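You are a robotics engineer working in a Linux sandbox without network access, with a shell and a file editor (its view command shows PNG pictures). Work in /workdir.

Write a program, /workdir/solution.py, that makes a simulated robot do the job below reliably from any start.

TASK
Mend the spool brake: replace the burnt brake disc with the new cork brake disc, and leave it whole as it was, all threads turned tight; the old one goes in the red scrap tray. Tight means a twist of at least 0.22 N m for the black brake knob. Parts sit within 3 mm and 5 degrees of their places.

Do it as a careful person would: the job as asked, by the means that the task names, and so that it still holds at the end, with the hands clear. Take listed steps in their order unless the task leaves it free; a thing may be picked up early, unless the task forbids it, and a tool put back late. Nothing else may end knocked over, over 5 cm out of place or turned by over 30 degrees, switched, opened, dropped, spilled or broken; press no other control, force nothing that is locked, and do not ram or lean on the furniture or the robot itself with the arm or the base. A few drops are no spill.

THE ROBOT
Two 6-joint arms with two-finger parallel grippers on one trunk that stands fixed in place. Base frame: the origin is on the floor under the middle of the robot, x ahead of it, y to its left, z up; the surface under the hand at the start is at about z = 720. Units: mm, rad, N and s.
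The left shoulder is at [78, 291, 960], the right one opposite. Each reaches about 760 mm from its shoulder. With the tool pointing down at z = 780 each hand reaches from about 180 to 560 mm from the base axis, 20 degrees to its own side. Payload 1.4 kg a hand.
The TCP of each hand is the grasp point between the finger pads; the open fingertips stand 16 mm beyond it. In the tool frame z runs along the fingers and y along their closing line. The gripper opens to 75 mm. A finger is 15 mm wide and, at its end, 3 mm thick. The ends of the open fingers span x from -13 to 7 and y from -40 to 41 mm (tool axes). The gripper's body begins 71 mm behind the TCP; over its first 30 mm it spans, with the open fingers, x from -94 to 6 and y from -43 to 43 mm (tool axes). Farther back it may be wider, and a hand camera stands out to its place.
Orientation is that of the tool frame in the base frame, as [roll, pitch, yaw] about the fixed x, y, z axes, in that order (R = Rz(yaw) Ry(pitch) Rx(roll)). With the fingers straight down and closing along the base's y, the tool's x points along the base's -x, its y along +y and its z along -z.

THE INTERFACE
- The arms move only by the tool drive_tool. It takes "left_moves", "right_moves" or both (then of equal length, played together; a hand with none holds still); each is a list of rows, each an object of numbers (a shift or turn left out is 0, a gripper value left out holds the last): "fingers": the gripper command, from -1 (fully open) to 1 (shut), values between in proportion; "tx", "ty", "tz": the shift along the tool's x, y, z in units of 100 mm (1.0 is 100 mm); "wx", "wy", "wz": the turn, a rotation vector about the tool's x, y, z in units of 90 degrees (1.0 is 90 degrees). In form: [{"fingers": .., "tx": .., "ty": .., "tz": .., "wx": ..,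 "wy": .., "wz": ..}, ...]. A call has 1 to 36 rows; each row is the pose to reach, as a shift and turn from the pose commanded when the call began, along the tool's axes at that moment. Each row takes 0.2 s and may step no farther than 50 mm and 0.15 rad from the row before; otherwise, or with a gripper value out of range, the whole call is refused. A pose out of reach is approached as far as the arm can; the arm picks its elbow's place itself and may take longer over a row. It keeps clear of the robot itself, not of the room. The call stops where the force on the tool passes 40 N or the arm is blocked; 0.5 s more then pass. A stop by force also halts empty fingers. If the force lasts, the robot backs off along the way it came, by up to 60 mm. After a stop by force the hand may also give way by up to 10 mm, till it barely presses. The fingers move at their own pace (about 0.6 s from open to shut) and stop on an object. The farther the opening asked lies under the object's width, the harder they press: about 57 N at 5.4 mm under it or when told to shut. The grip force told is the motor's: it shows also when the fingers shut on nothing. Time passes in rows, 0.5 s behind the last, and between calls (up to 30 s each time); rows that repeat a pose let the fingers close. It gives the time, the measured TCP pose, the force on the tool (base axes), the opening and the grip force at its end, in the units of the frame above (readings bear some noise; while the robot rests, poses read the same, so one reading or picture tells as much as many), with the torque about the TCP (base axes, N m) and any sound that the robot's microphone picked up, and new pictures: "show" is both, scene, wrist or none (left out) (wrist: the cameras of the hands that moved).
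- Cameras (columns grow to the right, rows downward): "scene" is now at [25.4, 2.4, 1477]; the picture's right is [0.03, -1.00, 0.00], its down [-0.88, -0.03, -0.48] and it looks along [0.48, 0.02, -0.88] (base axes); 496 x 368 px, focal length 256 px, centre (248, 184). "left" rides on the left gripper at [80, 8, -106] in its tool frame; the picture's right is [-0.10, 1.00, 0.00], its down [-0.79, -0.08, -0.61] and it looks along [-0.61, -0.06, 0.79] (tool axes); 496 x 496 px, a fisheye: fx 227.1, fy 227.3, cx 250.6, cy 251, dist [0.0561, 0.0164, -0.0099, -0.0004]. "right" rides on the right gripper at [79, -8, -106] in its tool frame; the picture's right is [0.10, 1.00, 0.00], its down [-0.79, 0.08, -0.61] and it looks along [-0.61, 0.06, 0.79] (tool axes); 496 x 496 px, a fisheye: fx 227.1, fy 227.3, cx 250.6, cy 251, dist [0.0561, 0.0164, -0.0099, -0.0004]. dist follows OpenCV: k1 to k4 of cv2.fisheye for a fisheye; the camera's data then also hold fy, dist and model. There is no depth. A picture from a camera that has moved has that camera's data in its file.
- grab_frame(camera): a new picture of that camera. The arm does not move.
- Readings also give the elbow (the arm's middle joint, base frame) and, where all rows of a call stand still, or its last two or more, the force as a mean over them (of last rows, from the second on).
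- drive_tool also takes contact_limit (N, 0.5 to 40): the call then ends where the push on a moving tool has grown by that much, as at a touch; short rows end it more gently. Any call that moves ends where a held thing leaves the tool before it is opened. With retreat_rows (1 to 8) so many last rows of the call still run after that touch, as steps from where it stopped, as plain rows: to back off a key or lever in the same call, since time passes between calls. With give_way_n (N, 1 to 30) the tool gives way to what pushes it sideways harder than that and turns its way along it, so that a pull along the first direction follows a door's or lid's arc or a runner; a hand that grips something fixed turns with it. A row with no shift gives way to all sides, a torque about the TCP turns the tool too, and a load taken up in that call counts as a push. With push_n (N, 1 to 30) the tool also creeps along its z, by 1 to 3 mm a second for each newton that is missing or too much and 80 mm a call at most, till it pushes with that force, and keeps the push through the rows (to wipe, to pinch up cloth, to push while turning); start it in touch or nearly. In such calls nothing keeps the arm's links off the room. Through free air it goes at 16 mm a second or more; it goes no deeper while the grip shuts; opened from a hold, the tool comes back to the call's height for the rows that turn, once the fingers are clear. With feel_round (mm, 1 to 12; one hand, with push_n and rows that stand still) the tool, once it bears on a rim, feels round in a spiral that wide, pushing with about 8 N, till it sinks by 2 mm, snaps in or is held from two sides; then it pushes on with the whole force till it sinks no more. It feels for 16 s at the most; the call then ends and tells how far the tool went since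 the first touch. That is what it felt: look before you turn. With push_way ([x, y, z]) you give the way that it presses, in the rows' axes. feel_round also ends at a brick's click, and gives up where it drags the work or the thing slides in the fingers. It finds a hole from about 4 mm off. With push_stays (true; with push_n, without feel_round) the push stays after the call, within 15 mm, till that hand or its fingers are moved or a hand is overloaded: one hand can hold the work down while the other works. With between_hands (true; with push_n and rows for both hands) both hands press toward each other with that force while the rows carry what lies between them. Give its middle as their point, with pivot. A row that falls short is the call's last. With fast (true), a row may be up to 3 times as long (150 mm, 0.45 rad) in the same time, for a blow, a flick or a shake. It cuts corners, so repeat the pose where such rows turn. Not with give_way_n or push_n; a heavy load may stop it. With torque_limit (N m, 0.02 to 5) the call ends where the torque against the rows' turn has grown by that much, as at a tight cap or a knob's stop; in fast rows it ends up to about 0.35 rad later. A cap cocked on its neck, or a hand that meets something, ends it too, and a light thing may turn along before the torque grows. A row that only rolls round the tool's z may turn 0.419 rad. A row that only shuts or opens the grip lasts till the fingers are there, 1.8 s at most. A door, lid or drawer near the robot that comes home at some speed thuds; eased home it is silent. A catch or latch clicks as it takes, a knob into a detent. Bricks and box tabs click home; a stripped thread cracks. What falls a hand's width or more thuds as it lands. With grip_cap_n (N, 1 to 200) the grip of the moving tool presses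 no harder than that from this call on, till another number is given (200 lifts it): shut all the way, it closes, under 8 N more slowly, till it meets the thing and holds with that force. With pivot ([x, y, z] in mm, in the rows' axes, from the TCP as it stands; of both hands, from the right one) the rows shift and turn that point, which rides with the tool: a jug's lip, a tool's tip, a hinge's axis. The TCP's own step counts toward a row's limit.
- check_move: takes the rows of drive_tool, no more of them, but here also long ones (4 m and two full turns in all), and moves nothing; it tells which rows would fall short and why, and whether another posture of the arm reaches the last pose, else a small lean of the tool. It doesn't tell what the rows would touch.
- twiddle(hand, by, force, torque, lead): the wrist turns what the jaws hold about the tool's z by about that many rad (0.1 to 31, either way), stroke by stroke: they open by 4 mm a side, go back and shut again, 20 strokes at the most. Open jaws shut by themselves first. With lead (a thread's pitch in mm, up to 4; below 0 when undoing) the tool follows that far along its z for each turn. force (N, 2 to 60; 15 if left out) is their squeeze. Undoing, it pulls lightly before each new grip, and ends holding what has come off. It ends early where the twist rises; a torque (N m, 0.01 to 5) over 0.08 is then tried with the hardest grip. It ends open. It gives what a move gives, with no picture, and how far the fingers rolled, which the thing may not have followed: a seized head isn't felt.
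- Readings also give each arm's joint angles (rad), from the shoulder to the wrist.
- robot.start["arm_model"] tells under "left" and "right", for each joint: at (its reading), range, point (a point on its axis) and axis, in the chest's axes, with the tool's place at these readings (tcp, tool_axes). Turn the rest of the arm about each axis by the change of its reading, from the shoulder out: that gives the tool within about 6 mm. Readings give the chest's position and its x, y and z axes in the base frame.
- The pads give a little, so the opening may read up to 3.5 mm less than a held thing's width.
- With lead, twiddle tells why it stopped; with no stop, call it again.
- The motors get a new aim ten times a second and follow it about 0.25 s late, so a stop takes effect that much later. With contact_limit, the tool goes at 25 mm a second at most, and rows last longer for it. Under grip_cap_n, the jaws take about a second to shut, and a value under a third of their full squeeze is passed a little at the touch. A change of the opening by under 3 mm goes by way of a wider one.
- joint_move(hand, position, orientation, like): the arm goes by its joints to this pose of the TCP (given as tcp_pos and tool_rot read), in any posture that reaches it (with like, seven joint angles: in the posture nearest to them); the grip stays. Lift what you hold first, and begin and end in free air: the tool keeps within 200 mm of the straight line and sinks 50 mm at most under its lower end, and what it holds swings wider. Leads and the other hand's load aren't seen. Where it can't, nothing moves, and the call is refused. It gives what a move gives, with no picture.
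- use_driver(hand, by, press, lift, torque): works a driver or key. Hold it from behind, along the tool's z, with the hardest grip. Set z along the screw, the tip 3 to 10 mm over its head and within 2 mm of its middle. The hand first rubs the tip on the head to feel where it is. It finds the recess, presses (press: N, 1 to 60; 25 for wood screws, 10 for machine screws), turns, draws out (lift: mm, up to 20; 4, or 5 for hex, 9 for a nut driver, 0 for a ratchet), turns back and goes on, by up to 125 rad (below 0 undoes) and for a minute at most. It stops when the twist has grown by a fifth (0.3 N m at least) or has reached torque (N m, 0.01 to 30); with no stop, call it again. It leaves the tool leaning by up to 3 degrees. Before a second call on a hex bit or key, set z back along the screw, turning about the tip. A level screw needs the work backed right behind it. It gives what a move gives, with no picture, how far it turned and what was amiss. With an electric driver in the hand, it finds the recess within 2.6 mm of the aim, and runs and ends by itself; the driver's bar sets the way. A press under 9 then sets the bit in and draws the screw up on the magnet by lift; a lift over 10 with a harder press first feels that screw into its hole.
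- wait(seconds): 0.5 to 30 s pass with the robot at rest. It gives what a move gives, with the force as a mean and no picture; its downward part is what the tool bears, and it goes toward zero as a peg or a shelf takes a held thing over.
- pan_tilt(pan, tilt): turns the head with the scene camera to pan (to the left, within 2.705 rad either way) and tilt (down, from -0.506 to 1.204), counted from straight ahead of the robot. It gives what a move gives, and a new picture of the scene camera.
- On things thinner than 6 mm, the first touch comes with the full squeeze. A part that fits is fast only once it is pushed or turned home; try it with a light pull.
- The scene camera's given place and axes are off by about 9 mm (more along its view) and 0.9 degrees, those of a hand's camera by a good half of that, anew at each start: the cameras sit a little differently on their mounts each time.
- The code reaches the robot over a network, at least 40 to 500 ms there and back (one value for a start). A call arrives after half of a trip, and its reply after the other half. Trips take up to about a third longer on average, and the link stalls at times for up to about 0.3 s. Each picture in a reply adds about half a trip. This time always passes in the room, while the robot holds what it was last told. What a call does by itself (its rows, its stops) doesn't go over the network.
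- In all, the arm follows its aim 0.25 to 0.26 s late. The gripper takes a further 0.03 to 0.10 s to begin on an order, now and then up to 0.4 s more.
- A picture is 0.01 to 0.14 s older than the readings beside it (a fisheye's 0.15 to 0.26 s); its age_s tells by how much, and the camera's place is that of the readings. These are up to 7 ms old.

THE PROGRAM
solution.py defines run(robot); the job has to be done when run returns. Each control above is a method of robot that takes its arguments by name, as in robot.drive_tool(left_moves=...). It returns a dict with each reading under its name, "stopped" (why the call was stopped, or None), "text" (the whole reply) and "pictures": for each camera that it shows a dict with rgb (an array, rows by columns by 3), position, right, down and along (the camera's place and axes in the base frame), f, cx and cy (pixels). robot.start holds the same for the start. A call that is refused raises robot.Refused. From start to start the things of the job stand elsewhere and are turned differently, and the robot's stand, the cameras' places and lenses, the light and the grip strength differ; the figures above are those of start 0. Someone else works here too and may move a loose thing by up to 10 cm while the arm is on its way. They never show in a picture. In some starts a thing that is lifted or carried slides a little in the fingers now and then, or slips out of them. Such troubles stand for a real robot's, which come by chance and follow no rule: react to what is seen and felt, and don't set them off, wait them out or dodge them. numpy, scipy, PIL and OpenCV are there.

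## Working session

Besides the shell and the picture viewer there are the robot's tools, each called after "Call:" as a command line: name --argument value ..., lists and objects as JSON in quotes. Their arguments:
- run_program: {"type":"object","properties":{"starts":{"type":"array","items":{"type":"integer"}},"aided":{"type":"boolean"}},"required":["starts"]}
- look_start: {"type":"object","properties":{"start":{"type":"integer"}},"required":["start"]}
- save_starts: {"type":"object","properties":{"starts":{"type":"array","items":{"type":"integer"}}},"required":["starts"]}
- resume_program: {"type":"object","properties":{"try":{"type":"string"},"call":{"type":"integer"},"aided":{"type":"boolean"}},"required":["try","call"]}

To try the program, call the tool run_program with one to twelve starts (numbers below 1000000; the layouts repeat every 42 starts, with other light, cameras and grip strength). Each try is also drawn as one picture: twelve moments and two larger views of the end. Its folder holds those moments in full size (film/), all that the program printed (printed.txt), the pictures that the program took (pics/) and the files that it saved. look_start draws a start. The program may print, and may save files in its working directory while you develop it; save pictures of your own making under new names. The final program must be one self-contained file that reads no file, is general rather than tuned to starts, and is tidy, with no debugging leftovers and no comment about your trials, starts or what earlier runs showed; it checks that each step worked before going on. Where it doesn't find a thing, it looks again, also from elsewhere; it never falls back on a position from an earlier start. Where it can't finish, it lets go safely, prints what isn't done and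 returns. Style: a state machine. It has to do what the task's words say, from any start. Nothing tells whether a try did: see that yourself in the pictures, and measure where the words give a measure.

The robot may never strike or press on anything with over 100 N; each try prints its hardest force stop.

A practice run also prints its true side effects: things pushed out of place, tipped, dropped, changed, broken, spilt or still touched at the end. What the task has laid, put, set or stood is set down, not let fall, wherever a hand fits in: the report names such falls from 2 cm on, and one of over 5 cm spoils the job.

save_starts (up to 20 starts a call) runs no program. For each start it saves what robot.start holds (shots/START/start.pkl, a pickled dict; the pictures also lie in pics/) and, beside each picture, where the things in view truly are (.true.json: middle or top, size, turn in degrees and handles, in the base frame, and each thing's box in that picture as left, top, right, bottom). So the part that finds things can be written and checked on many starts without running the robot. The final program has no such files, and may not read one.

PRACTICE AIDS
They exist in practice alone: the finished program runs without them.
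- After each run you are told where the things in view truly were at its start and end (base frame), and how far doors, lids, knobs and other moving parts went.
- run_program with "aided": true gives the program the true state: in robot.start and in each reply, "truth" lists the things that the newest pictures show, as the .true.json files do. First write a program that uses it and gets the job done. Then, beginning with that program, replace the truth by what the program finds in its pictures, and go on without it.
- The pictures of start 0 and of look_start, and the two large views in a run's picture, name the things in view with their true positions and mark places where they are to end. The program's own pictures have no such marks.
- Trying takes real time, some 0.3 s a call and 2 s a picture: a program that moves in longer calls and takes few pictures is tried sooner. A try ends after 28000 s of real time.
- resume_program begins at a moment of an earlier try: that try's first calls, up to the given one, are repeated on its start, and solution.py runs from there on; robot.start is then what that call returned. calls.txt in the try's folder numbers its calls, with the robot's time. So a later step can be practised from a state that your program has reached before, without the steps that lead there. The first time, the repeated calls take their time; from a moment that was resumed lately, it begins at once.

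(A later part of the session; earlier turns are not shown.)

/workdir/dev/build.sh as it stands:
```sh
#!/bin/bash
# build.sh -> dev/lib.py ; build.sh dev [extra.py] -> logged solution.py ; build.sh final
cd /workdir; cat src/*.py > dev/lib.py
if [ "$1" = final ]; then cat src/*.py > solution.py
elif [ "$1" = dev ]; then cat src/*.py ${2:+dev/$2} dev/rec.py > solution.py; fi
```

```bash
cd /workdir; cat src/50_hand.py src/60_plan.py src/80_thread.py
```

```text
# ---------------------------------------------------------------- an arm with its hand

OPEN = 75.0
PLATFORM_FRONT, PLATFORM_SIDE, PLATFORM_TOP = 174.0, 445.0, 856.0


class Hand:
    """Its poses are true ones: the readings, corrected by what its camera last saw."""

    def __init__(self, robot, side):
        self.robot, self.side = robot, side
        start = robot.start
        chest = pose(start["chest position"],
                     Rotation.from_matrix(np.array(start["chest axes"]).T).as_matrix())
        self.arm = Kinematics(start["arm_model"][side], chest)
        self.take(start)
        self.command = self.reading
        self.offset, self.tilt, self.corrected = np.zeros(3), np.eye(3), False
        self.open_views = [View(start["pictures"][side])]
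        self.mount = inverse(self.reading) @ self.open_views[0].frame
        self.told_mount, self.calibrated = self.mount, False

    def take(self, reply):
        self.reply = reply
        axes = Rotation.from_euler("xyz", reply[self.side + "_tool_rot"]).as_matrix()
        self.reading = pose(reply[self.side + "_tcp_pos"], axes)
        self.width = reply[self.side + "_width"]
        self.moment = np.array(reply[self.side + "_moment"])

    def as_true(self, frame):
        return pose(frame[:3, 3] + self.offset, self.tilt @ frame[:3, :3])

    def as_read(self, frame):
        return pose(frame[:3, 3] - self.offset, self.tilt.T @ frame[:3, :3])

    @property
    def frame(self):
        return self.as_true(self.reading)

    @property
    def aim(self):
        return self.as_true(self.command)

    @property
    def lag(self):
        """The shift and turn by which it falls short of its aim."""
        return ((self.aim[:3, 3] - self.frame[:3, 3]).clip(-14, 14),
                turn_vector(self.aim[:3, :3] @ self.frame[:3, :3].T).clip(-0.1, 0.1))

    def correct(self, camera):
        """Takes in the camera's true pose."""
        true = camera @ inverse(self.mount)
        self.offset = true[:3, 3] - self.reading[:3, 3]
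        self.tilt = true[:3, :3] @ self.reading[:3, :3].T
        self.corrected = True

    def bearing(self, frame):
        return self.arm.bearing(frame[:3, 3])

    def platform_depth(self, frame):
        """How far the hand would have to rise to be clear of the robot's own platform."""
        points = carry(self.as_read(frame), hand_points(OPEN))
        over = (points[:, 0] < PLATFORM_FRONT) & (np.abs(points[:, 1]) < PLATFORM_SIDE)
        return np.max(PLATFORM_TOP - points[over, 2], initial=-np.inf)

    def drawn_out(self, frame, part):
        """The pose shifted forward till the held part is no longer under the platform's edge."""
        x, y, _ = (self.as_read(frame) @ part.local)[:3, 3]
        under = PLATFORM_FRONT + part.radius - x if abs(y) < PLATFORM_SIDE + part.radius else 0
        return shifted(frame, [max(under, 0), 0, 0])

    def is_blind(self, frame, point):
        """Whether the platform would hide a point from its camera."""
        camera, point = (self.as_read(frame) @ self.mount)[:3, 3], point - self.offset
        share = max(camera[2] - PLATFORM_TOP, 0) / max(camera[2] - point[2], 1)
        return camera[0] + share * (point[0] - camera[0]) < PLATFORM_FRONT

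    def strain(self, frame):
        """The cost of having little reach to spare, there and well above; infinite with none."""
        if self.platform_depth(frame) <= 0 and self.arm.reaches(self.as_read(frame)):
            higher = raised(frame, max(30, TABLE + 140 - frame[2, 3]))
            outward = heading(self.bearing(frame))
            for spare, cost in ((28, 0.0), (16, 3.0), (5, 12.0)):
                if self.arm.reaches(self.as_read(shifted(higher, spare * outward))):
                    return cost
        return np.inf

    def eased(self, frame):
        """The pose, leant as little as it takes to bring it within reach."""
        across = np.cross(heading(self.bearing(frame)), UP)
        for lean in sorted(range(-40, 41, 2), key=abs):
            leant = swung(frame, frame[:3, 3], lean * DEG * across)
            if self.arm.reaches(self.as_read(leant)):
                return leant
        return frame

    def distance(self, point):
        return np.linalg.norm(point[:2] - self.arm.points[0, :2])

    def high_pose(self, bearing, radius, height=990.0, lean=0.2):
        """A pose well over the table, in a direction from the shoulder."""
        point = np.r_[self.arm.points[0, :2], height] + radius * heading(bearing)
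        return self.as_true(pose(point, tool_axes(bearing, lean)))

    def porch(self, frame):
        """The pose by which it comes from its rest to a place over the table, and goes back."""
        return self.high_pose(self.bearing(frame), np.clip(self.distance(frame[:3, 3]), 270, 340))

    def rest_pose(self):
        return self.high_pose(0.8 if self.side == "left" else -0.8, 275)

    def lookout(self, point):
        """A pose from which its camera overlooks a place."""
        radius = np.clip(self.distance(point) + 20, 270, 400)
        return self.high_pose(np.clip(self.arm.bearing(point), -1.2, 1.2), radius, 900.0, 0.0)

    def steer(self, target, lag=None):
        """The aim that makes up for the soft arm's lag, by default its present one."""
        shift, sag = self.lag if lag is None else lag
        return pose(target[:3, 3] + shift, turn(sag) @ target[:3, :3])

    def run(self, steps, **options):
        """Plays (pose as read, opening or None) pairs; tells why it stopped, if it did."""
        for first in range(0, len(steps), 36):
            batch, rows = steps[first:first + 36], []
            for frame, opening in batch:
                step = inverse(self.command) @ frame
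                values = np.r_[step[:3, 3] / 100, turn_vector(step[:3, :3]) / (90 * DEG)]
                rows.append(dict(zip(("tx", "ty", "tz", "wx", "wy", "wz"), values.tolist())))
                if opening is not None:
                    rows[-1]["fingers"] = float(1 - 2 * opening / OPEN)
            try:
                self.take(self.robot.drive_tool(**{self.side + "_moves": rows}, **options))
            except self.robot.Refused as refusal:
                raise Trouble(f"a move was refused: {refusal}") from refusal
            self.command = batch[-1][0]
            if self.reply["stopped"] or "out of reach" in self.reply["text"]:
                self.command = self.reading
                return self.reply["stopped"] or "the arm fell short"
        return None

    def go(self, *stations, step=35.0, opening=None, **options):
        """Moves in straight lines and comes to rest."""
        way = [self.aim]
        for last, station in zip([self.aim, *stations], stations):
            for frame in line(last, station, step) + [station]:
                way += line(way[-1], self.eased(frame), 48.0, 0.14)
        steps = [(self.as_read(frame), opening) for frame in way[1:] + way[-1:]]
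        stopped = self.run(steps, **options)
        if stopped:
            raise Trouble(stopped)

    def view(self):
        picture = self.reply["pictures"][self.side]
        if not self.calibrated and self.width > OPEN - 1:
            self.open_views.append(View(picture))
            mount, share = fit_mount(self.open_views[-3:], self.told_mount, OPEN)
            if share > 0.5:
                self.mount, self.calibrated = mount, share > 0.75
        view = View(picture, self.frame @ self.mount)
        hide_fingers(view, self.mount, self.width)
        return view

    def look(self, *stations, **options):
        self.go(*stations, show="wrist", **options)
        return self.view()


# ---------------------------------------------------------------- choosing hands and postures

LEANS = np.array([-32, -26, -20, -14, -8, 0, 7, 13, 19, 25, 30, 35]) * DEG
VEERS = np.array([0, -12, 12, -25, 25, -40, 40, -55, 55, -70, 70]) * DEG
EASY_LEAN = 11 * DEG
MOST_COST = 115             # a dearer way would have the hand strike something
SWING = 45 * DEG            # the hand turns the knob from this far on one side to the other

Posture = namedtuple("Posture", "cost frame yaw")
Route = namedtuple("Route", "cost hand hold take give")


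def cheapest(options):
    return min((option for option in options if option is not None and option.cost < MOST_COST),
               key=lambda option: option.cost, default=None)


class Planner:
    """Weighs the ways of handling one part: the hand should lean little and touch nothing."""

    def __init__(self, bench, part):
        self.bench, self.part = bench, part
        self.heights = bench.heights(part)
        self.points = hand_points(OPEN)

    def intrusion(self, frame):
        """The cost of what the hand would touch or come close to."""
        depths = self.bench.depths(self.heights, carry(frame, self.points))
        tips = 3 * (depths - max(3 - self.part.low, 0))
        return 0.5 * np.maximum(np.where(self.points[:, 2] > 0, tips, depths + 8), 0).sum()

    def posture(self, hand, hold, places):
        """The best of these (cost, pose) places and a heading there, or None."""
        options = []
        for cost, frame in places:
            swing = SWING if self.part is self.bench.knob and self.bench.on_axis(frame) else 0.0
            for veer in VEERS:
                yaw = hand.bearing(frame) + veer
                grasps = [grasp(frame, yaw + side, hold) for side in {-swing, 0.0, swing}]
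                rim = frame[:3, 3] - [self.part.radius, 0, 0]
                price = (cost + 0.1 * abs(veer) / DEG + max(map(self.intrusion, grasps))
                         + 15 * hand.is_blind(grasp(frame, yaw, hold), rim))
                options.append((Posture(price, frame, yaw), grasps))
        best = None
        for posture, grasps in sorted(options, key=lambda option: option[0].cost):
            if best and posture.cost >= best.cost:
                break
            strain = max(map(hand.strain, grasps))
            best = cheapest([best, posture._replace(cost=posture.cost + strain)])
        return best

    def route(self, hands, source, places):
        """The best way to take the part and set it down at one of the places, or None."""
        best, least = None, min((cost for cost, _ in places), default=0)
        for lean in sorted(LEANS, key=lambda lean: abs(lean - EASY_LEAN)):
            hold = self.part.hold(lean)
            cost = 0.35 * abs(lean - EASY_LEAN) / DEG + 4 * (lean > 32 * DEG)
            for hand in hands:
                take = self.posture(hand, hold, [(cost, source)])
                if take is None or best and take.cost + least >= best.cost:
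                    continue
                give = self.posture(hand, hold, places)
                if give is not None:
                    best = cheapest([best, Route(take.cost + give.cost, hand, hold, take, give)])
        return best

    def relays(self, hands, places):
        """Spots on the table from which the part can be taken on to one of the places."""
        onward = [(cost, frame, self.route(hands, frame, places))
                  for cost, frame in self.bench.spots(self.part)]
        return [(cost + route.cost, frame) for cost, frame, route in onward if route]

    def safe_level(self, hand, start, goal, hold):
        """The lowest height at which the hand, with what it holds, can pass between two poses."""
        points = self.points
        if hold is not None:
            rims = self.part.rims()[0][::4]
            points = np.vstack([points, carry(hold, rims), carry(hold, rims / 2), hold[:3, 3]])

        def level(frame):
            depth = self.bench.depths(self.heights, carry(frame, points)).max()
            return frame[2, 3] + max(depth + 18, hand.platform_depth(frame) + 10)

        return max(map(level, [start] + line(start, goal, 10.0, 0.06)))


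# ---------------------------------------------------------------- turning the knob

STROKE_OPENING = 60.0
GRIP_HEIGHT = 77.0          # the knob's underside over the table, halfway up its thread
STOP_TWIST, FULL_TWIST = 0.3, 0.5


class Strokes:
    """Commands that turn a hand about the spindle's true axis, learnt at three headings."""

    def __init__(self, handler, yaw, hold, height, observe, way):
        self.hand, self.stand, self.knob = handler.hand, handler.bench.stand, handler.bench.knob
        self.yaw, self.hold = yaw, hold
        self.start, self.end = -way * SWING, way * SWING
        angles, biases = [self.start, 0.0, self.end], []
        for angle in angles:
            hand = self.hand
            goal = hand.steer(self.true(angle, height))
            observe(hand.look(*line(hand.aim, goal, angle=0.25)))
            biases.append(np.r_[hand.command[:3, 3] - hand.frame[:3, 3],
                                turn_vector(hand.command[:3, :3] @ hand.frame[:3, :3].T)])
        self.bias = np.polyfit(angles, biases, 2)

    @property
    def angle(self):
        """How far the hand stands from the middle of its stroke."""
        return angle_about(UP, self.command(0.0, 0.0)[:3, 1], self.hand.command[:3, 1])

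    def true(self, angle, height):
        return grasp(raised(self.stand.frame, height), self.yaw + angle, self.hold)

    def command(self, angle, height):
        true, bias = self.true(angle, height), angle ** np.array([2, 1, 0]) @ self.bias
        return pose(true[:3, 3] + bias[:3], turn(bias[3:]) @ true[:3, :3])

    def sweep(self, start, end, height, pace=0.135):
        angles = np.linspace(start, end, int(abs(end - start) / pace) + 2)[1:]
        return [(self.command(angle, height), None) for angle in angles]

    def stroke(self, height, pace=0.135):
        return self.sweep(self.start, self.end, height, pace)

    def run(self, steps, **options):
        stopped = self.hand.run(steps, **options)
        if stopped:
            raise Trouble(stopped)

    def regrip(self, height):
        """Opens, goes back to the stroke's start and shuts again."""
        here, there = self.command(self.angle, height), self.command(self.start, height)
        self.run([(here, None), (here, STROKE_OPENING)] + self.sweep(self.angle, self.start, height)
                 + [(there, None), (there, self.knob.squeeze)])

    def lifts(self, steps, height):
        """Plays the steps, then pulls lightly; tells whether the knob follows upward."""
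        before = self.hand.reading[2, 3]
        self.run(steps + [(self.command(self.end, height + 12), None)] * 2)
        if self.hand.reading[2, 3] - before < 3:
            return False
        self.run([(self.command(self.end, height + 22), None)] * 2)
        return self.hand.reading[2, 3] - before > 9


class Threader(Handler):
    """Turns the knob off and on, in strokes of a quarter turn."""

    def take_knob(self, base, way):
        """Sets the open fingers round the knob on its thread, ready to turn it one way."""
        knob = self.bench.knob
        route = self.approach(knob, base)
        self.straddle(knob, route, GRIP_HEIGHT - knob.seat)
        return Strokes(self, route.take.yaw, route.hold, GRIP_HEIGHT, self.sight_stand, way)

    def unscrew(self):
        """Turns till the knob comes off, and keeps it in the hand."""
        strokes, knob = self.take_knob(None, 1), self.bench.knob
        hand = self.hand
        for _ in range(40):
            strokes.regrip(GRIP_HEIGHT)
            self.check_grip(knob)
            level = hand.frame[2, 3]
            if strokes.lifts(strokes.stroke(GRIP_HEIGHT), GRIP_HEIGHT):
                under = TABLE + SPINDLE_TOP + hand.frame[2, 3] - level
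                frame = hand.frame @ strokes.hold
                knob.put(hand, raised(frame, under - frame[2, 3]))
                self.sight_load(hand.look())
                return
        raise Trouble("the knob does not come off")

    def find_hole(self):
        """Presses the held knob on the spindle's tip."""
        hand = self.hand
        hand.go(raised(hand.aim, -14), step=4)

    def start_thread(self, knob, yaw):
        """Turns the held knob onto the thread by half a turn, and lets it go there."""
        hand, bench = self.hand, self.bench
        strokes = Strokes(self, yaw, knob.local, SPINDLE_TOP + 14, self.sight_both, -1)
        for attempt in range(4):
            strokes.run(strokes.sweep(strokes.end, strokes.start, SPINDLE_TOP + 16))
            self.line_up(knob, yaw + strokes.start, SPINDLE_TOP + 4, 1.3)
            self.find_hole()
            strokes.hold = knob.local
            steps = strokes.stroke(SPINDLE_TOP - 9, 0.135 if attempt == 0 else 0.07)
            sway = min(attempt, 2) * 1.2 * DEG
            tip = hand.as_read(raised(bench.stand.frame, SPINDLE_TOP))[:3, 3]
            strokes.run([(swung(frame, tip, sway * heading(0.7 * index)), None)
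                         for index, (frame, _) in enumerate(steps[:-1])] + steps[-1:])
            self.check_grip(knob)
            if not strokes.lifts([], SPINDLE_TOP):
                break
        else:
            raise Trouble("the thread does not take")
        strokes.regrip(SPINDLE_TOP - 1)
        self.check_grip(knob)
        if strokes.lifts(strokes.stroke(SPINDLE_TOP - 4), SPINDLE_TOP):
            raise Trouble("the thread does not hold")
        strokes.run([(strokes.command(strokes.end, SPINDLE_TOP - 1), None)] * 2)
        self.sight_stand(self.let_go(knob, bench.stand, bench.seat(knob)))

    def wrenches(self):
        """Turns on in small steps; tells whether the knob then resists with the full twist."""
        hand = self.hand
        for _ in range(9):
            hand.go(swung(hand.aim, self.bench.stand.frame[:3, 3], -0.04 * UP))
            if (hand.tilt @ hand.moment)[2] >= FULL_TWIST:
                return True
        return False

    def tighten(self):
        """Turns the knob home, lets go and looks whether it sits down on the bush."""
        bench, knob = self.bench, self.bench.knob
        strokes = self.take_knob(bench.stand, -1)
        for _ in range(40):
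            strokes.regrip(GRIP_HEIGHT)
            self.check_grip(knob)
            stopped = self.hand.run(strokes.stroke(GRIP_HEIGHT), torque_limit=STOP_TWIST)
            if stopped and self.wrenches():
                break
        else:
            raise Trouble("the knob does not come tight")
        view = self.let_go(knob, bench.stand, bench.seat(knob))
        self.sight_stand(view)
        return self.is_seated(knob, view)
```

```bash
cd /workdir; cat src/70_handling.py
```

```text
# ---------------------------------------------------------------- handling the parts

# How far a part's pose may be off, along and about its own axes.
LYING = [5, 5, 5, 0.03, 0.03]
SPOTTED = [8, 8, 10, 0.05, 0.05]
SEATED = [0.3, 0.3, 5, 0.005, 0.005]
HELD = [4, 1, 4, 0.04, 0.06]
SLID = [9, 1, 9, 0.06, 0.25]

LANDING_STEP = 4.0          # short, as the hard fingertips may reach the table before the part


def around(point):
    """A point, and a ring of points about it."""
    return [point] + [point + 160 * heading(angle) for angle in np.arange(6) * 60 * DEG]


class Handler:
    """Picks parts up and sets them down, with one hand at work and the other at rest."""

    def __init__(self, robot):
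        self.robot, self.bench = robot, Bench()
        self.hands = [Hand(robot, "left"), Hand(robot, "right")]
        self.hand = None
        self.awkward = False    # the part is held so that it cannot be fitted
        self.astray = False     # the stand did not show where it should

    @property
    def load(self):
        return next((part for part in self.bench.parts if part.base in self.hands), None)

    # ------------------------------------------------------------ moving

    def rest(self):
        """Takes the working hand out of the way."""
        hand = self.hand
        if hand is not None:
            porch = hand.porch(hand.aim)
            level = Planner(self.bench, None).safe_level(hand, hand.aim, porch, None)
            clear = raised(hand.aim, np.clip(level - hand.aim[2, 3], 0, 90))
            hand.go(clear, porch, hand.rest_pose(), step=45, opening=OPEN)
        self.hand = None

    def employ(self, hand):
        """Makes this the working hand; the first time, it takes its bearings from the stand."""
        if hand is not self.hand and not hand.corrected:
            point = self.bench.stand.frame[:3, 3]
            if hand.distance(point) < 640:
                self.finds_stand(self.travel(hand, hand.lookout(point), opening=OPEN))

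    def travel(self, hand, goal, **options):
        """Takes the hand over everything in its way, as low as it can, and returns its view."""
        start, stations = hand.aim, []
        if hand is not self.hand:
            self.rest()
            start = hand.porch(goal)
            stations, self.hand = [start], hand
        load = self.load
        level = Planner(self.bench, load).safe_level(hand, start, goal, load and load.local)
        stations += [raised(frame, level - frame[2, 3]) for frame in (start, goal)
                     if level > frame[2, 3]]
        return hand.look(*stations, goal, **options)

    def home_in(self, target, observe, within, tries):
        """Steers the hand by sight to where target() wants it; returns the shift still missing.

        It always arrives from above, as the joints' friction then holds it back by the same."""
        hand = self.hand
        for _ in range(tries):
            goal = hand.steer(target())
            above = [raised(goal, 12)] if hand.aim[2, 3] < goal[2, 3] + 7 else []
            observe(hand.look(*above, goal, step=8))
            miss, angle = target()[:3, 3] - hand.frame[:3, 3], gap(hand.frame, target())[1]
            if np.linalg.norm(miss * [1, 1, 0.7]) < within and angle < within * DEG:
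                break
        return miss

    # ------------------------------------------------------------ seeing

    def finds_stand(self, view):
        """Corrects the hand's pose by the stand or, where that has been moved, the stand's."""
        hand, stand = self.hand, self.bench.stand
        seen = fit_stand(view, stand.frame)
        if seen is None:
            rough = stand.find(view, stand.frame[:3, 3], 140)
            seen = None if rough is None else fit_stand(view, rough)
        if seen is None:
            return False
        seen = min((seen @ pose(axes=turn(k * 90 * DEG * UP)) for k in range(4)),
                   key=lambda each: gap(view.frame @ each, stand.frame)[1])
        found = levelled(view.frame @ seen, TABLE)
        distance, angle = gap(found, stand.frame)
        if distance > (18 if hand.corrected else 60) or angle > (6 if hand.corrected else 10) * DEG:
            stand.frame = found
        view.frame = stand.frame @ inverse(seen)
        hand.correct(view.frame)
        for other in self.hands:
            if not other.corrected:
                other.offset = hand.offset * [1, 1, 0]
        return True

    def sight_stand(self, view):
        self.astray = not self.finds_stand(view)
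        if self.astray:
            self.awkward = self.load is not None
            raise Trouble("the stand is not in sight")

    def finds_tray(self, view):
        """Brings up to date where the tray stands, if the view shows its outline."""
        tray = self.bench.tray
        guesses, rough = [tray.frame], tray.find(view, tray.frame[:3, 3], 130, tray.height - 4)
        if rough is not None:
            guesses += [pose(rough[:3, 3], tray.frame[:3, :3]), rough]
        fits = [fit_slab(view, guess, (tray.half, tray.height, 2.0), view.redless(), 5)
                for guess in guesses]
        for seen, support in sorted(fits, key=lambda fit: -fit[1].sum()):
            if support.sum() >= 24 and tray.fills(view, view.frame @ seen):
                tray.frame = levelled(view.frame @ seen, TABLE)
                return True
        return False

    def seek(self, slab, finds):
        """Looks for the stand or the tray from one place after another."""
        for point in around(slab.frame[:3, 3]):
            view = self.travel(self.hand, self.hand.lookout(point))
            if self.load is not None:
                self.sight_load(view)
            if finds(view):
                return
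        raise Trouble(f"the {slab.name} is not to be found")

    def spot_part(self, view, part, middle, half):
        """The part's pose where a view shows it within a square, or None."""
        fits = [fit_part(view, part, pose(point), SPOTTED)
                for point in part_candidates(view, part, middle, half)]
        fits = [fit for fit in fits if self.bench.may_lie(part, fit[0][:3, 3])]
        frame, quality = max(fits, key=lambda fit: fit[1], default=(None, 0))
        return frame if quality > 0.7 else None

    def sight_part(self, part, view):
        """Brings up to date where a part lies as seen from the working hand."""
        if part.base is self.bench.stand:
            self.sight_stand(view)
            return
        frame, quality = fit_part(view, part, part.frame, LYING)
        if quality < 0.7:
            spotted = self.spot_part(view, part, part.frame[:3, 3], 130)
            if spotted is not None or quality < 0.35 or gap(frame, part.frame)[0] > 4:
                frame = spotted
        if frame is None:
            part.lose()
            raise Trouble(f"the {part.name} is not where it was")
        part.put(None, frame)

    def sight_load(self, view):
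        """Checks that the hand still holds its part, and sees how that sits in the fingers now.

        Edges behind the part can pass for its rim, so a move has to fit better than none."""
        part, hand, enough = self.load, self.hand, 0.65
        self.check_grip(part)
        fits = [fit_part(view, part, part.frame, HELD, reaches) for reaches in (CLOSE, NEAR)]
        frame, quality = max(fits, key=lambda fit: fit[1] - 0.02 * gap(fit[0], part.frame)[0])
        for drop in np.arange(0, part.height - part.low + 4, 10):
            if quality < (enough if drop else 0.8):
                guess = raised(part.frame, -drop)
                slid, better = fit_part(view, part, guess, SLID, FAR)
                if better > max(quality + 0.1, 0.55):
                    frame, quality, enough = slid, better, 0.55
        if quality > enough:
            part.put(hand, frame)
            self.awkward |= not part.is_well_held()
        part.hide(view)
        return quality > 0.45

    def sight_both(self, view):
        """Sees the held part and the stand, and checks that the hold will do for fitting it."""
        if not self.sight_load(view) or self.awkward:
            self.awkward = True
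            raise Trouble(f"the {self.load.name} does not sit well in the fingers")
        self.sight_stand(view)

    def grips(self, part):
        return part.squeeze + 3 < self.hand.width < part.width + 5

    def check_grip(self, part):
        if not self.grips(part):
            raise Trouble(f"the {part.name} is not between the fingers")

    def is_seated(self, part, view, slack=0.0):
        """Whether a view shows the part on the spindle, on its seat or within a slack over it."""
        seat = raised(self.bench.seat(part), slack / 2)
        frame, quality = fit_part(view, part, seat, SEATED)
        return quality > 0.55 and gap(frame, seat)[0] < 3.5 + slack / 2

    def is_on_stand(self, part, view):
        return self.is_seated(part, view, THREAD_LENGTH if part is self.bench.knob else 0.0)

    def check_on_top(self, part, view):
        """Checks that a part shows on the stand; if not, what belongs over it is in doubt."""
        if not self.is_on_stand(part, view):
            for doubted in self.bench.parts[:self.bench.parts.index(part)] or [part]:
                doubted.lose()
            raise Trouble(f"the {part.name} does not show on the stand")

    # ------------------------------------------------------------ taking

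    def places(self, part, base):
        """Where a part may be set down on the stand, in the tray or (None) on the table."""
        bench = self.bench
        if base is bench.stand:
            return [(0.0, bench.seat(part))]
        if base is bench.tray:
            return [(0.15 * np.hypot(x, y), base.frame @ pose([x, y, base.face]))
                    for x in (0, -12, 12) for y in (0, -25, 25)]
        kept = []
        if bench.hub.base is bench.stand and bench.cork.base is None:
            route = self.plan(bench.cork, bench.stand, self.hands)
            if route and not bench.on_axis(route.give.frame):
                kept.append((bench.cork, route.give.frame))
            if part is not bench.hub:
                spots = bench.spots(bench.hub, kept)
                route = Planner(bench, bench.hub).route(self.hands, bench.hub.frame, spots)
                kept += [(bench.hub, route.give.frame)] if route else []
        return bench.spots(part, kept)

    def plan(self, part, base, hands):
        """The best route to one of the part's places or, failing that, to a spot on the way."""
        planner, places = Planner(self.bench, part), self.places(part, base)
        route = planner.route(hands, part.frame, places)
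        if route is None and base is not None:
            route = planner.route(hands, part.frame, planner.relays(self.hands, places))
        return route

    def hover(self, part, route):
        """The pose from which the hand looks at a part before it takes it."""
        top = part.frame[2, 3] + part.height
        if self.bench.on_axis(part.frame):
            top = max(top, TABLE + SPINDLE_TOP)
        return raised(grasp(part.frame, route.take.yaw, route.hold),
                      top + 28 - part.frame[2, 3] - part.low)

    def approach(self, part, base):
        """Brings an open hand over the part, in a posture that will also do for setting it down.

        Each view places the part a little differently, so in the end any workable one is kept."""
        route, fitted = self.plan(part, base, self.hands), part.base is self.bench.stand
        for attempt in range(5):
            if route is None:
                raise Trouble(f"no hand can take the {part.name} there")
            hand = route.hand
            if not fitted:
                self.employ(hand)
            view = self.travel(hand, self.hover(part, route), opening=OPEN)
            self.sight_part(part, view)
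            if attempt < 2 or hand.strain(grasp(part.frame, route.take.yaw, route.hold)) == np.inf:
                route = self.plan(part, base, [hand]) or self.plan(part, base, self.hands)
            if route is not None and route.hand is hand:
                distance, angle = gap(hand.frame, self.hover(part, route))
                if distance < 22 and angle < 15 * DEG:
                    if fitted:
                        self.check_on_top(part, view)
                    return route
        raise Trouble(f"the hand does not get over the {part.name}")

    def straddle(self, part, route, rise=0.0):
        """Lowers the open fingers round the part."""
        def target(height):
            return lambda: raised(grasp(part.frame, route.take.yaw, route.hold), rise + height)

        def observe(view):
            self.sight_part(part, view)

        miss = self.home_in(target(part.height - part.low + 8 - rise), observe, 4, 3)
        if np.linalg.norm(miss) < 6:
            miss = self.home_in(target(0), observe, 2.0, 4)
        if np.linalg.norm(miss[:2]) > 3.5 or not -5.5 < miss[2] < 3:
            raise Trouble(f"the fingers do not get round the {part.name}")

    def fetch(self, part, base):
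        """Picks the part up and lifts it clear."""
        route = self.approach(part, base)
        hand, threaded = self.hand, self.bench.on_axis(part.frame)
        propped = threaded or self.bench.board.beyond(part.frame[:3, 3]) < 0
        self.straddle(part, route, 0.0 if propped else max(-part.low, 0))
        lift = TABLE + SPINDLE_TOP + 20 - part.frame[2, 3] if threaded else 30
        hand.go(opening=part.squeeze)
        self.check_grip(part)
        between = carry(inverse(hand.frame), part.frame[:3, 3]) * [1, 0, 1]
        part.put(hand, hand.frame @ pose(between, route.hold[:3, :3]))
        self.awkward = False
        goal = raised(hand.aim, max(lift, 30) + 4)
        self.sight_load(hand.look(goal, hand.drawn_out(goal, part), step=8))
        if goal[2, 3] - hand.frame[2, 3] > 20:
            raise Trouble(f"the {part.name} does not come up")

    # ------------------------------------------------------------ setting down

    def bring(self, part, base, fit=None):
        """Takes a part to the stand, the tray or (None) the table, or one leg of the way.

        One that is held awkwardly goes by way of the table, where it is taken anew."""
        if self.load is not part:
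            self.fetch(part, base)
        planner, places = Planner(self.bench, part), self.places(part, base)
        give = planner.posture(self.hand, part.local, places)
        if base is not None and (give is None or base is self.bench.stand and self.awkward):
            base = None
            give = planner.posture(self.hand, part.local, planner.relays(self.hands, places))
        if give is None:
            raise Trouble(f"there is no place for the {part.name}")
        if base is self.bench.stand:
            over = self.on_spindle(part, give.yaw, SPINDLE_TOP + 20)
            self.sight_both(self.travel(self.hand, over))
            if gap(over, self.on_spindle(part, give.yaw, SPINDLE_TOP + 20))[0] < 30:
                (fit or self.slide_on)(part, give.yaw)
        else:
            self.set_down(part, base, give)

    def let_go(self, part, base, frame):
        """Opens the fingers, draws them off upward and returns the view from there."""
        hand = self.hand
        hand.go(raised(hand.aim, max(hand.frame[2, 3] - hand.aim[2, 3], 0)))
        hand.go(opening=min(part.width + 20, OPEN))
        part.put(base, frame)
        top = TABLE + SPINDLE_TOP if self.bench.on_axis(frame) else frame[2, 3]
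        rise = max(top - frame[2, 3] - 16, part.height) - part.low + 28
        return hand.look(raised(hand.aim, rise), step=12)

    def carry_over(self, part, give):
        """Brings the held part over a place and returns the view from there."""
        view = self.travel(self.hand, raised(grasp(give.frame, give.yaw, part.local), 45))
        self.sight_load(view)
        return view

    def set_down(self, part, base, give):
        """Sets the held part down in the tray or (None) on the table, and looks where it lies."""
        hand, bench = self.hand, self.bench
        view = self.carry_over(part, give)
        if base is bench.tray:
            if not self.finds_tray(view):
                self.seek(base, self.finds_tray)
            give = Planner(bench, part).posture(hand, part.local, self.places(part, base))
            if give is None:
                raise Trouble("the hand does not reach into the scrap tray")
            self.carry_over(part, give)
        elif not bench.is_free(view, give.frame[:3, 3], part):
            raise Trouble(f"the place for the {part.name} is taken")
        landed = grasp(give.frame, give.yaw, part.local)
        under = min(carry(landed, hand_points(hand.width))[:, 2].min() - give.frame[2, 3], 0)
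        low = hand.steer(raised(landed, -under - 9))
        hand.go(raised(low, hand.aim[2, 3] - low[2, 3]), low, step=LANDING_STEP)
        self.check_grip(part)
        view = self.let_go(part, None, pose(part.frame[:3, 3] + under * UP))
        self.sight_part(part, view)
        if base is bench.tray:
            part.hide(view)
            self.finds_tray(view)
            if base.beyond(part.frame[:3, 3]) < -20:
                part.put(base, part.frame)

    def on_spindle(self, part, yaw, height):
        """The hand's pose with the held part on the spindle's axis, at a height over the table."""
        return grasp(raised(self.bench.stand.frame, height), yaw, part.local)

    def line_up(self, part, yaw, height, within):
        miss = self.home_in(lambda: self.on_spindle(part, yaw, height), self.sight_both, within, 4)
        if np.linalg.norm(miss[:2]) > 3:
            raise Trouble(f"the {part.name} does not line up with the spindle")

    def lower(self, part, yaw):
        """Slides the held part down the spindle, step by step.

        At the shoulder under the thread and wherever it sticks, it is wiggled with a light push."""
        hand, sticking, lag = self.hand, 0, self.hand.lag
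        for _ in range(16):
            height = part.frame[2, 3] - TABLE
            if height - part.seat < (6 if sticking > 1 else 2.5):
                return
            if sticking > 4:
                break
            effort = sticking + (-4 < height - SHOULDER <= 10)
            floor = SHOULDER + 4 if height - SHOULDER > 10 else part.seat - 4
            depth = max(height - (8 + 3 * effort if effort else 20), floor - 2 * sticking)
            goal = hand.steer(self.on_spindle(part, yaw, depth), lag)
            wiggle = [swung(shifted(goal, min(2 + 2.5 * effort, 12) * heading(angle)),
                            part.frame[:3, 3], 0.1 * np.sin(angle) * UP)
                      for angle in np.arange(6 if effort else 0) * 60 * DEG]
            view = hand.look(*wiggle, goal, step=8)
            if sticking:
                self.sight_load(view)
            else:
                self.check_grip(part)
                part.hide(view)
            self.finds_stand(view)
            progress = (height + TABLE - part.frame[2, 3]) / (height - depth)
            sticking = sticking + 1 if progress < 0.45 else 0
            if progress > 0.8:
                lag = hand.lag
        raise Trouble(f"the {part.name} does not slide down the spindle")

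    def slide_on(self, part, yaw):
        """Lowers the held part along the spindle and leaves it on its seat."""
        bench = self.bench
        self.line_up(part, yaw, SPINDLE_TOP + 10, 2.0)
        self.lower(part, yaw)
        view = self.let_go(part, bench.stand, bench.seat(part))
        self.sight_stand(view)
        if not self.is_seated(part, view):
            part.lose()
            raise Trouble(f"the {part.name} is not on its seat")
```

```bash
cd /workdir; cat src/90_job.py; cat dev/x_edge.py; cat dev/rec.py; cat dev/tidy.py
```

```text
# ---------------------------------------------------------------- the job, as a state machine

HEAD_POSES = [(0.0, 1.08), (0.0, 0.95), (0.2, 1.15), (-0.2, 1.15)]
MOST_VISITS = 10


class Job(Threader):
    """Each state is a method; what is known of the parts decides which comes next."""

    def __init__(self, robot):
        super().__init__(robot)
        self.surveyed = self.tight = False
        self.trouble = None
        self.visits = Counter()

    def next_state(self):
        bench = self.bench
        if self.trouble is not None:
            return self.recover
        if not self.surveyed:
            return self.survey
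        if self.astray:
            return self.search_stand
        if self.load is None and any(part.missing for part in bench.parts):
            return self.search_part
        if bench.burnt.base is not bench.tray:
            if bench.knob.base is bench.stand:
                return self.unscrew_knob
            if not bench.is_parked(bench.knob):
                return self.park_knob
            if not bench.is_parked(bench.bush):
                return self.park_bush
            if not bench.is_parked(bench.hub):
                return self.park_hub
            return self.scrap_burnt_disc
        if bench.cork.base is not bench.stand:
            return self.fit_cork_disc
        if bench.hub.base is not bench.stand:
            return self.fit_hub
        if bench.bush.base is not bench.stand:
            return self.fit_bush
        if bench.knob.base is not bench.stand:
            return self.fit_knob
        if not self.tight:
            return self.tighten_knob
        return None if self.hand is None else self.rest

    def work(self):
        """Goes from state to state till the job is done or one of them has failed too often."""
        last = None
        while (state := self.next_state()) is not None:
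            self.visits[state.__name__] += 1
            if self.visits[state.__name__] > MOST_VISITS * (4 if state == self.recover else 1):
                self.give_up(last)
                return
            try:
                state()
            except Trouble as trouble:
                self.trouble = last = trouble

    # ------------------------------------------------------------ finding things

    def survey(self):
        bench = self.bench
        for hand in self.hands:
            hand.go(hand.rest_pose(), step=45)
        pan, tilt = HEAD_POSES[(self.visits["survey"] - 1) % len(HEAD_POSES)]
        view = View(self.robot.pan_tilt(pan=pan, tilt=tilt)["pictures"]["scene"])
        view.hide(view.pixels(np.array([[x, y, PLATFORM_TOP] for x in (0, PLATFORM_FRONT)
                                        for y in (-PLATFORM_SIDE, PLATFORM_SIDE)])))
        bench.survey(view)
        for part in (bench.burnt, bench.hub, bench.bush, bench.knob):
            part.put(bench.stand, bench.seat(part))
        bench.cork.put(None, bench.board.frame)
        bench.cork.lose()
        self.surveyed = True

    def locate(self, part, view, middle):
        """Whether a view shows the missing part, on the spindle or near a point."""
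        bench = self.bench
        squares = [(np.r_[middle[:2], TABLE + height], 190) for height in (4, 20)]
        if np.linalg.norm(bench.stand.frame[:2, 3] - middle[:2]) < 120 and self.finds_stand(view):
            if self.is_on_stand(part, view):
                part.put(bench.stand, bench.seat(part))
                return True
            squares += [(bench.stand.frame[:3, 3] + height * UP, 30) for height in (40, 60, 80)]
        for square in squares:
            frame = self.spot_part(view, part, *square)
            if frame is not None:
                inside = part is bench.burnt and bench.tray.beyond(frame[:3, 3]) < -20
                part.put(bench.tray if inside else None, frame)
                return True
        return False

    def search_stand(self):
        self.seek(self.bench.stand, self.finds_stand)
        self.astray = False

    def search_part(self):
        part = next(part for part in self.bench.parts if part.missing)
        last, *ring = around(part.frame[:3, 3])
        for point in [last, self.bench.stand.frame[:3, 3]] + ring:
            hand = min(self.hands, key=lambda one: one.distance(point) - 120 * (one is self.hand))
            self.employ(hand)
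            if self.locate(part, self.travel(hand, hand.lookout(point), opening=OPEN), point):
                return
        raise Trouble(f"the {part.name} is not to be found")

    # ------------------------------------------------------------ the steps of the repair

    def unscrew_knob(self):
        self.unscrew()

    def park_knob(self):
        self.bring(self.bench.knob, None)

    def park_bush(self):
        self.bring(self.bench.bush, None)

    def park_hub(self):
        self.bring(self.bench.hub, None)

    def scrap_burnt_disc(self):
        self.bring(self.bench.burnt, self.bench.tray)

    def fit_cork_disc(self):
        self.bring(self.bench.cork, self.bench.stand)

    def fit_hub(self):
        self.bring(self.bench.hub, self.bench.stand)

    def fit_bush(self):
        self.bring(self.bench.bush, self.bench.stand)

    def fit_knob(self):
        self.bring(self.bench.knob, self.bench.stand, self.start_thread)

    def tighten_knob(self):
        self.tight = self.tighten()

    # ------------------------------------------------------------ when a step fails

    def comes_free(self):
        """Pulls lightly upward; tells whether the hand rises, and slackens if not."""
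        hand, before = self.hand, self.hand.frame[2, 3]
        while hand.frame[2, 3] < before + 10:
            if hand.aim[2, 3] > hand.frame[2, 3] + 18:
                hand.go(hand.frame, step=8)
                return False
            hand.go(raised(hand.aim, 8), step=8)
        return True

    def recover(self):
        """Lets go of what is not properly held, and draws the hand back."""
        hand, part = self.hand, self.load
        self.trouble = None
        if hand is None:
            return
        if part is not None:
            if self.grips(part) and self.comes_free():
                return
            part.lose()
        hand.go(opening=OPEN)
        hand.go(raised(hand.aim, np.clip(TABLE + 140 - hand.aim[2, 3], 0, 100)), step=15)

    def give_up(self, trouble):
        """Sets down what is held, takes the hand away and tells what is left to do."""
        bench = self.bench
        for _ in range(4):
            try:
                self.recover()
                if self.load is not None:
                    self.bring(self.load, None)
                self.rest()
                break
            except Trouble:
                continue
        steps = [("scrapping the burnt disc", bench.burnt.base is bench.tray)]
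        steps += [(f"fitting the {part.name}", steps[0][1] and part.base is bench.stand)
                  for part in (bench.cork, bench.hub, bench.bush, bench.knob)]
        steps.append(("tightening the knob", self.tight))
        undone = ", ".join(name for name, done in steps if not done)
        print(f"Gave up ({trouble}). Not done: {undone or 'taking the hand away'}")


def run(robot):
    Job(robot).work()


# harness: parks the parts hard by the platform, then believes them elsewhere, as if they had been moved there
_places = Handler.places
EDGE = {}
def places(self, part, base):
    bench = self.bench
    if base is not None or part.name in EDGE or part not in (bench.knob, bench.bush, bench.hub):
        return _places(self, part, base)
    rng = np.random.default_rng(int(abs(bench.stand.frame[1, 3]) // 30) + len(part.name))
    hand = self.hand or self.hands[1]
    x0 = rng.uniform(188, 245) + hand.offset[0]
    out = []
    for x in (x0, x0 + 15, x0 + 30):
        for y in bench.stand.frame[1, 3] + np.arange(-240, 241, 30):
            p = np.array([x, y, TABLE])
            near = bench.apart(np.array([max(x, 250), y])) < part.radius + 15
            if (all(s.beyond(p) > part.radius + 25 for s in bench.slabs) and not bench.clutter[near].any() and bench.bare[near].mean() > 0.5
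                    and all(np.linalg.norm(p[:2] - o.frame[:2, 3]) > o.radius + part.radius + 45 for o in bench.others(part))):
                out.append((0.03 * abs(y - bench.stand.frame[1, 3]) + 0.8 * (x - x0), pose(p)))
    return out + [(c + 60, f) for c, f in _places(self, part, base)]
Handler.places = places
_is_free = Bench.is_free
Bench.is_free = lambda self, view, point, part: point[0] < 290 and part.name not in EDGE or _is_free(self, view, point, part)
_set_down = Handler.set_down
def set_down(self, part, base, give):
    _set_down(self, part, base, give)
    if base is None and part.name not in EDGE:
        EDGE[part.name] = part.frame[:3, 3].copy()
        note("  EDGE", part.name, self.hand.as_read(part.frame)[:3, 3])
Handler.set_down = set_down
_approach = Handler.approach
FOOLED = set()
def approach(self, part, base):
    if part.name in EDGE and part.name not in FOOLED and base is self.bench.stand:
        FOOLED.add(part.name)
        spots = [f for c, f in self.bench.spots(part) if 40 < gap(f, part.frame)[0] < 105]
        if spots:
            note("  FOOLED by", (spots[0] - part.frame)[:3, 3])
            part.put(None, spots[0])
    return _approach(self, part, base)
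Handler.approach = approach


import pickle,traceback,time
np.set_printoptions(precision=1,suppress=True,linewidth=200)
LOG=[]; TRUTH={}; JOB=[]
def _pack(r):
    r=dict(r); r['pictures']={k:dict(p,rgb=cv2.imencode('.png',np.asarray(p['rgb']))[1]) for k,p in (r.get('pictures') or {}).items()}; return r
class Rec:
    def __init__(s,robot):
        s._r=robot; s.start=robot.start; s.Refused=robot.Refused; s._t(robot.start); LOG.append(dict(call='start',kw={},r=_pack(robot.start)))
    def _t(s,r):
        for t in r.get('truth') or []: TRUTH[t['name']]=t
    def __getattr__(s,n):
        def f(**kw):
            r=getattr(s._r,n)(**kw); s._t(r); LOG.append(dict(call=n,kw=kw,r=_pack(r)))
            if r.get('stopped'): note('   stopped:',r['stopped'][:150])
            for l in r['text'].split('\n'):
                if not l.startswith(('left_','right_','chest','head','clock','right joints','left joints','stopped','stops so','truth')) and l.strip(): note('   text:',l[:200])
            return r
        return f
_f=open('out.txt','w'); _p=print
def note(*a): _p('%3d %4d'%(len(LOG)-1,LOG[-1]['r'].get('clock',0)),*a,file=_f,flush=True)
def print(*a): note('PRINT',*a); _p(*a)
NAMES={'knob':'black brake knob','bush':'red spring bush','hub':'grey spool hub','burnt disc':'burnt brake disc','cork disc':'new cork brake disc'}
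def trs(part):
    t=TRUTH.get(NAMES[part.name]); s=TRUTH.get('orange spindle stand')
    if not t or not s: return ''
    return 'TRUE %s t%s y%d'%([int(round(x)) for x in np.array(t['centre'])-[s['centre'][0],s['centre'][1],720+part.height/2]],t.get('tilt'),t['yaw'])
def rel(part): return part.frame[:3,3]-JOB[0].bench.stand.frame[:3,3]
Hand.force=property(lambda s:np.array(s.reply[s.side+"_ft_force"]))
_view=Hand.view
def _v(self):
    v=_view(self); b=JOB[0].bench
    LOG[-1].update(side=self.side,frame=v.frame.copy(),mount=self.mount.copy(),width=self.width,stand=b.stand.frame.copy(),parts={p.name:p.frame for p in b.parts if p.local is not None}); return v
Hand.view=_v
def _wrap(cls,name,after):
    f=getattr(cls,name)
    def g(self,*a,**k):
        r=f(self,*a,**k); after(self,r,*a,**k); return r
    setattr(cls,name,g)
_fit=fit_part; Q=[0]
def fit_part(*a,**k):
    r=_fit(*a,**k); Q[0]=r[1]; return r
_wrap(Job,'__init__',lambda s,r,robot:JOB.append(s))
def _lean(hold): return round(np.arcsin(inverse(hold)[0,2])/DEG,1)
_wrap(Handler,'approach',lambda s,r,p,*a:note(' route',p.name,r.hand.side,'lean',_lean(r.hold),'cost %.0f'%r.cost,'veer %d'%((r.take.yaw-r.hand.bearing(r.take.frame))/DEG),'to',r.give.frame[:2,3],'off',r.hand.offset,turn_vector(r.hand.tilt)/DEG,'mount',r.hand.calibrated))
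_wrap(Handler,'home_in',lambda s,r,*a:note('  home miss',r,'F',s.hand.force,'lag',s.hand.aim[:3,3]-s.hand.frame[:3,3]))
_wrap(Handler,'sight_load',lambda s,r,*a:note('   load',s.load.name,'q%.2f'%Q[0],'w',s.hand.width,s.load.local[:3,3],_lean(s.load.local),'at',rel(s.load),trs(s.load)))
_wrap(Handler,'sight_part',lambda s,r,p,*a:None if p.base is not None else note('   part',p.name,'q%.2f'%Q[0],rel(p),'slant %.1f'%(slant(p.frame)/DEG),trs(p)))
_wrap(Handler,'is_seated',lambda s,r,p,*a:note('  seated',p.name,r,'q%.2f'%Q[0],trs(p)))
_wrap(Handler,'let_go',lambda s,r,p,*a:note('  let go',p.name,trs(p)))
_ns=Job.next_state
def _next(self):
    st=_ns(self)
    if self.trouble is not None: note('TROUBLE',self.trouble)
    elif st is not None:
        note('STATE',st.__name__)
        r=self.robot; self.robot=None; ov=[h.open_views for h in self.hands]; rp=[h.reply for h in self.hands]
        for h in self.hands: h.robot=None; h.open_views=[]; h.reply=None
        b=self.bench; SNAP[len(LOG)-1]=_dump(self)
        self.robot=r
        for h,o,q in zip(self.hands,ov,rp): h.robot=r; h.open_views=o; h.reply=q
    return st
SNAP={}
def _dump(job):
    b=job.bench; name=lambda o:None if o is None else getattr(o,'side',None) or [k for k,v in vars(b).items() if v is o][0]
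    return dict(hands=[{k:np.copy(getattr(h,k)) for k in ('command','offset','tilt','corrected','mount','told_mount','calibrated')} for h in job.hands],
        hand=name(job.hand),slabs=[None if s.frame is None else s.frame.copy() for s in (b.stand,b.tray,b.board)],parts=[(name(p.base),None if p.local is None else p.local.copy(),p.missing) for p in b.parts],
        bare=None if b.bare is None else np.packbits(b.bare),clutter=None if b.clutter is None else np.packbits(b.clutter))
Job.next_state=_next
_wrap(Handler,'lower',lambda s,r,p,y:note('  lower',p.name,rel(p),'F',s.hand.force,trs(p)))
_wrap(Handler,'finds_tray',lambda s,r,v:note('  tray',r,s.bench.tray.frame[:2,3]))
_wrap(Strokes,'lifts',lambda s,r,st,h:note('  lifts',r,'F',s.hand.force) if r or h>80 else None)
_wrap(Threader,'wrenches',lambda s,r:note('  wrench',r,s.hand.moment*100))
_run=run
def run(robot):
    try: _run(Rec(robot))
    except Exception: note(traceback.format_exc()); raise
    finally: note('END'); pickle.dump(SNAP,open('snap.pkl','wb')); pickle.dump(LOG,open('log.pkl','wb'))
import ast,re,collections
s=open('/workdir/solution.py').read(); t=ast.parse(s)
words=collections.Counter(re.findall(r'[A-Za-z_]\w*',re.sub(r'""".*?"""|#[^\n]*','',s,flags=re.S)))
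for n in ast.walk(t):
    names=[n.name] if isinstance(n,(ast.FunctionDef,ast.ClassDef)) else [n.id] if isinstance(n,ast.Name) and isinstance(n.ctx,ast.Store) else [n.attr] if isinstance(n,ast.Attribute) and isinstance(n.ctx,ast.Store) else [n.arg] if isinstance(n,ast.arg) else []
    for x in names:
        if words[x]<2 and x!='_': print('unused',x,n.lineno)
for f in ast.walk(t):
    if isinstance(f,ast.FunctionDef):
        st={n.id for n in ast.walk(f) if isinstance(n,ast.Name) and isinstance(n.ctx,ast.Store)}|{a.arg for a in f.args.args}; ld={n.id for n in ast.walk(f) if isinstance(n,ast.Name) and isinstance(n.ctx,ast.Load)}
        if st-ld-{'_','self'}: print('local',f.name,st-ld-{'_','self'})
L=s.split('\n'); print('lines',len(L),'long',[(i+1,len(l)) for i,l in enumerate(L) if len(l)>100])
for i in range(3,len(L)):
    if not any(L[i-3:i]) and L[i]: print('3 blanks',i)
    if L[i].startswith('# ---') and (L[i-1] or L[i-2]): print('few blanks',i)
```

```bash
cd /workdir; dev/build.sh dev x_edge.py; python3 -c "import ast;ast.parse(open('solution.py').read())"
```

```text
(no output)
```

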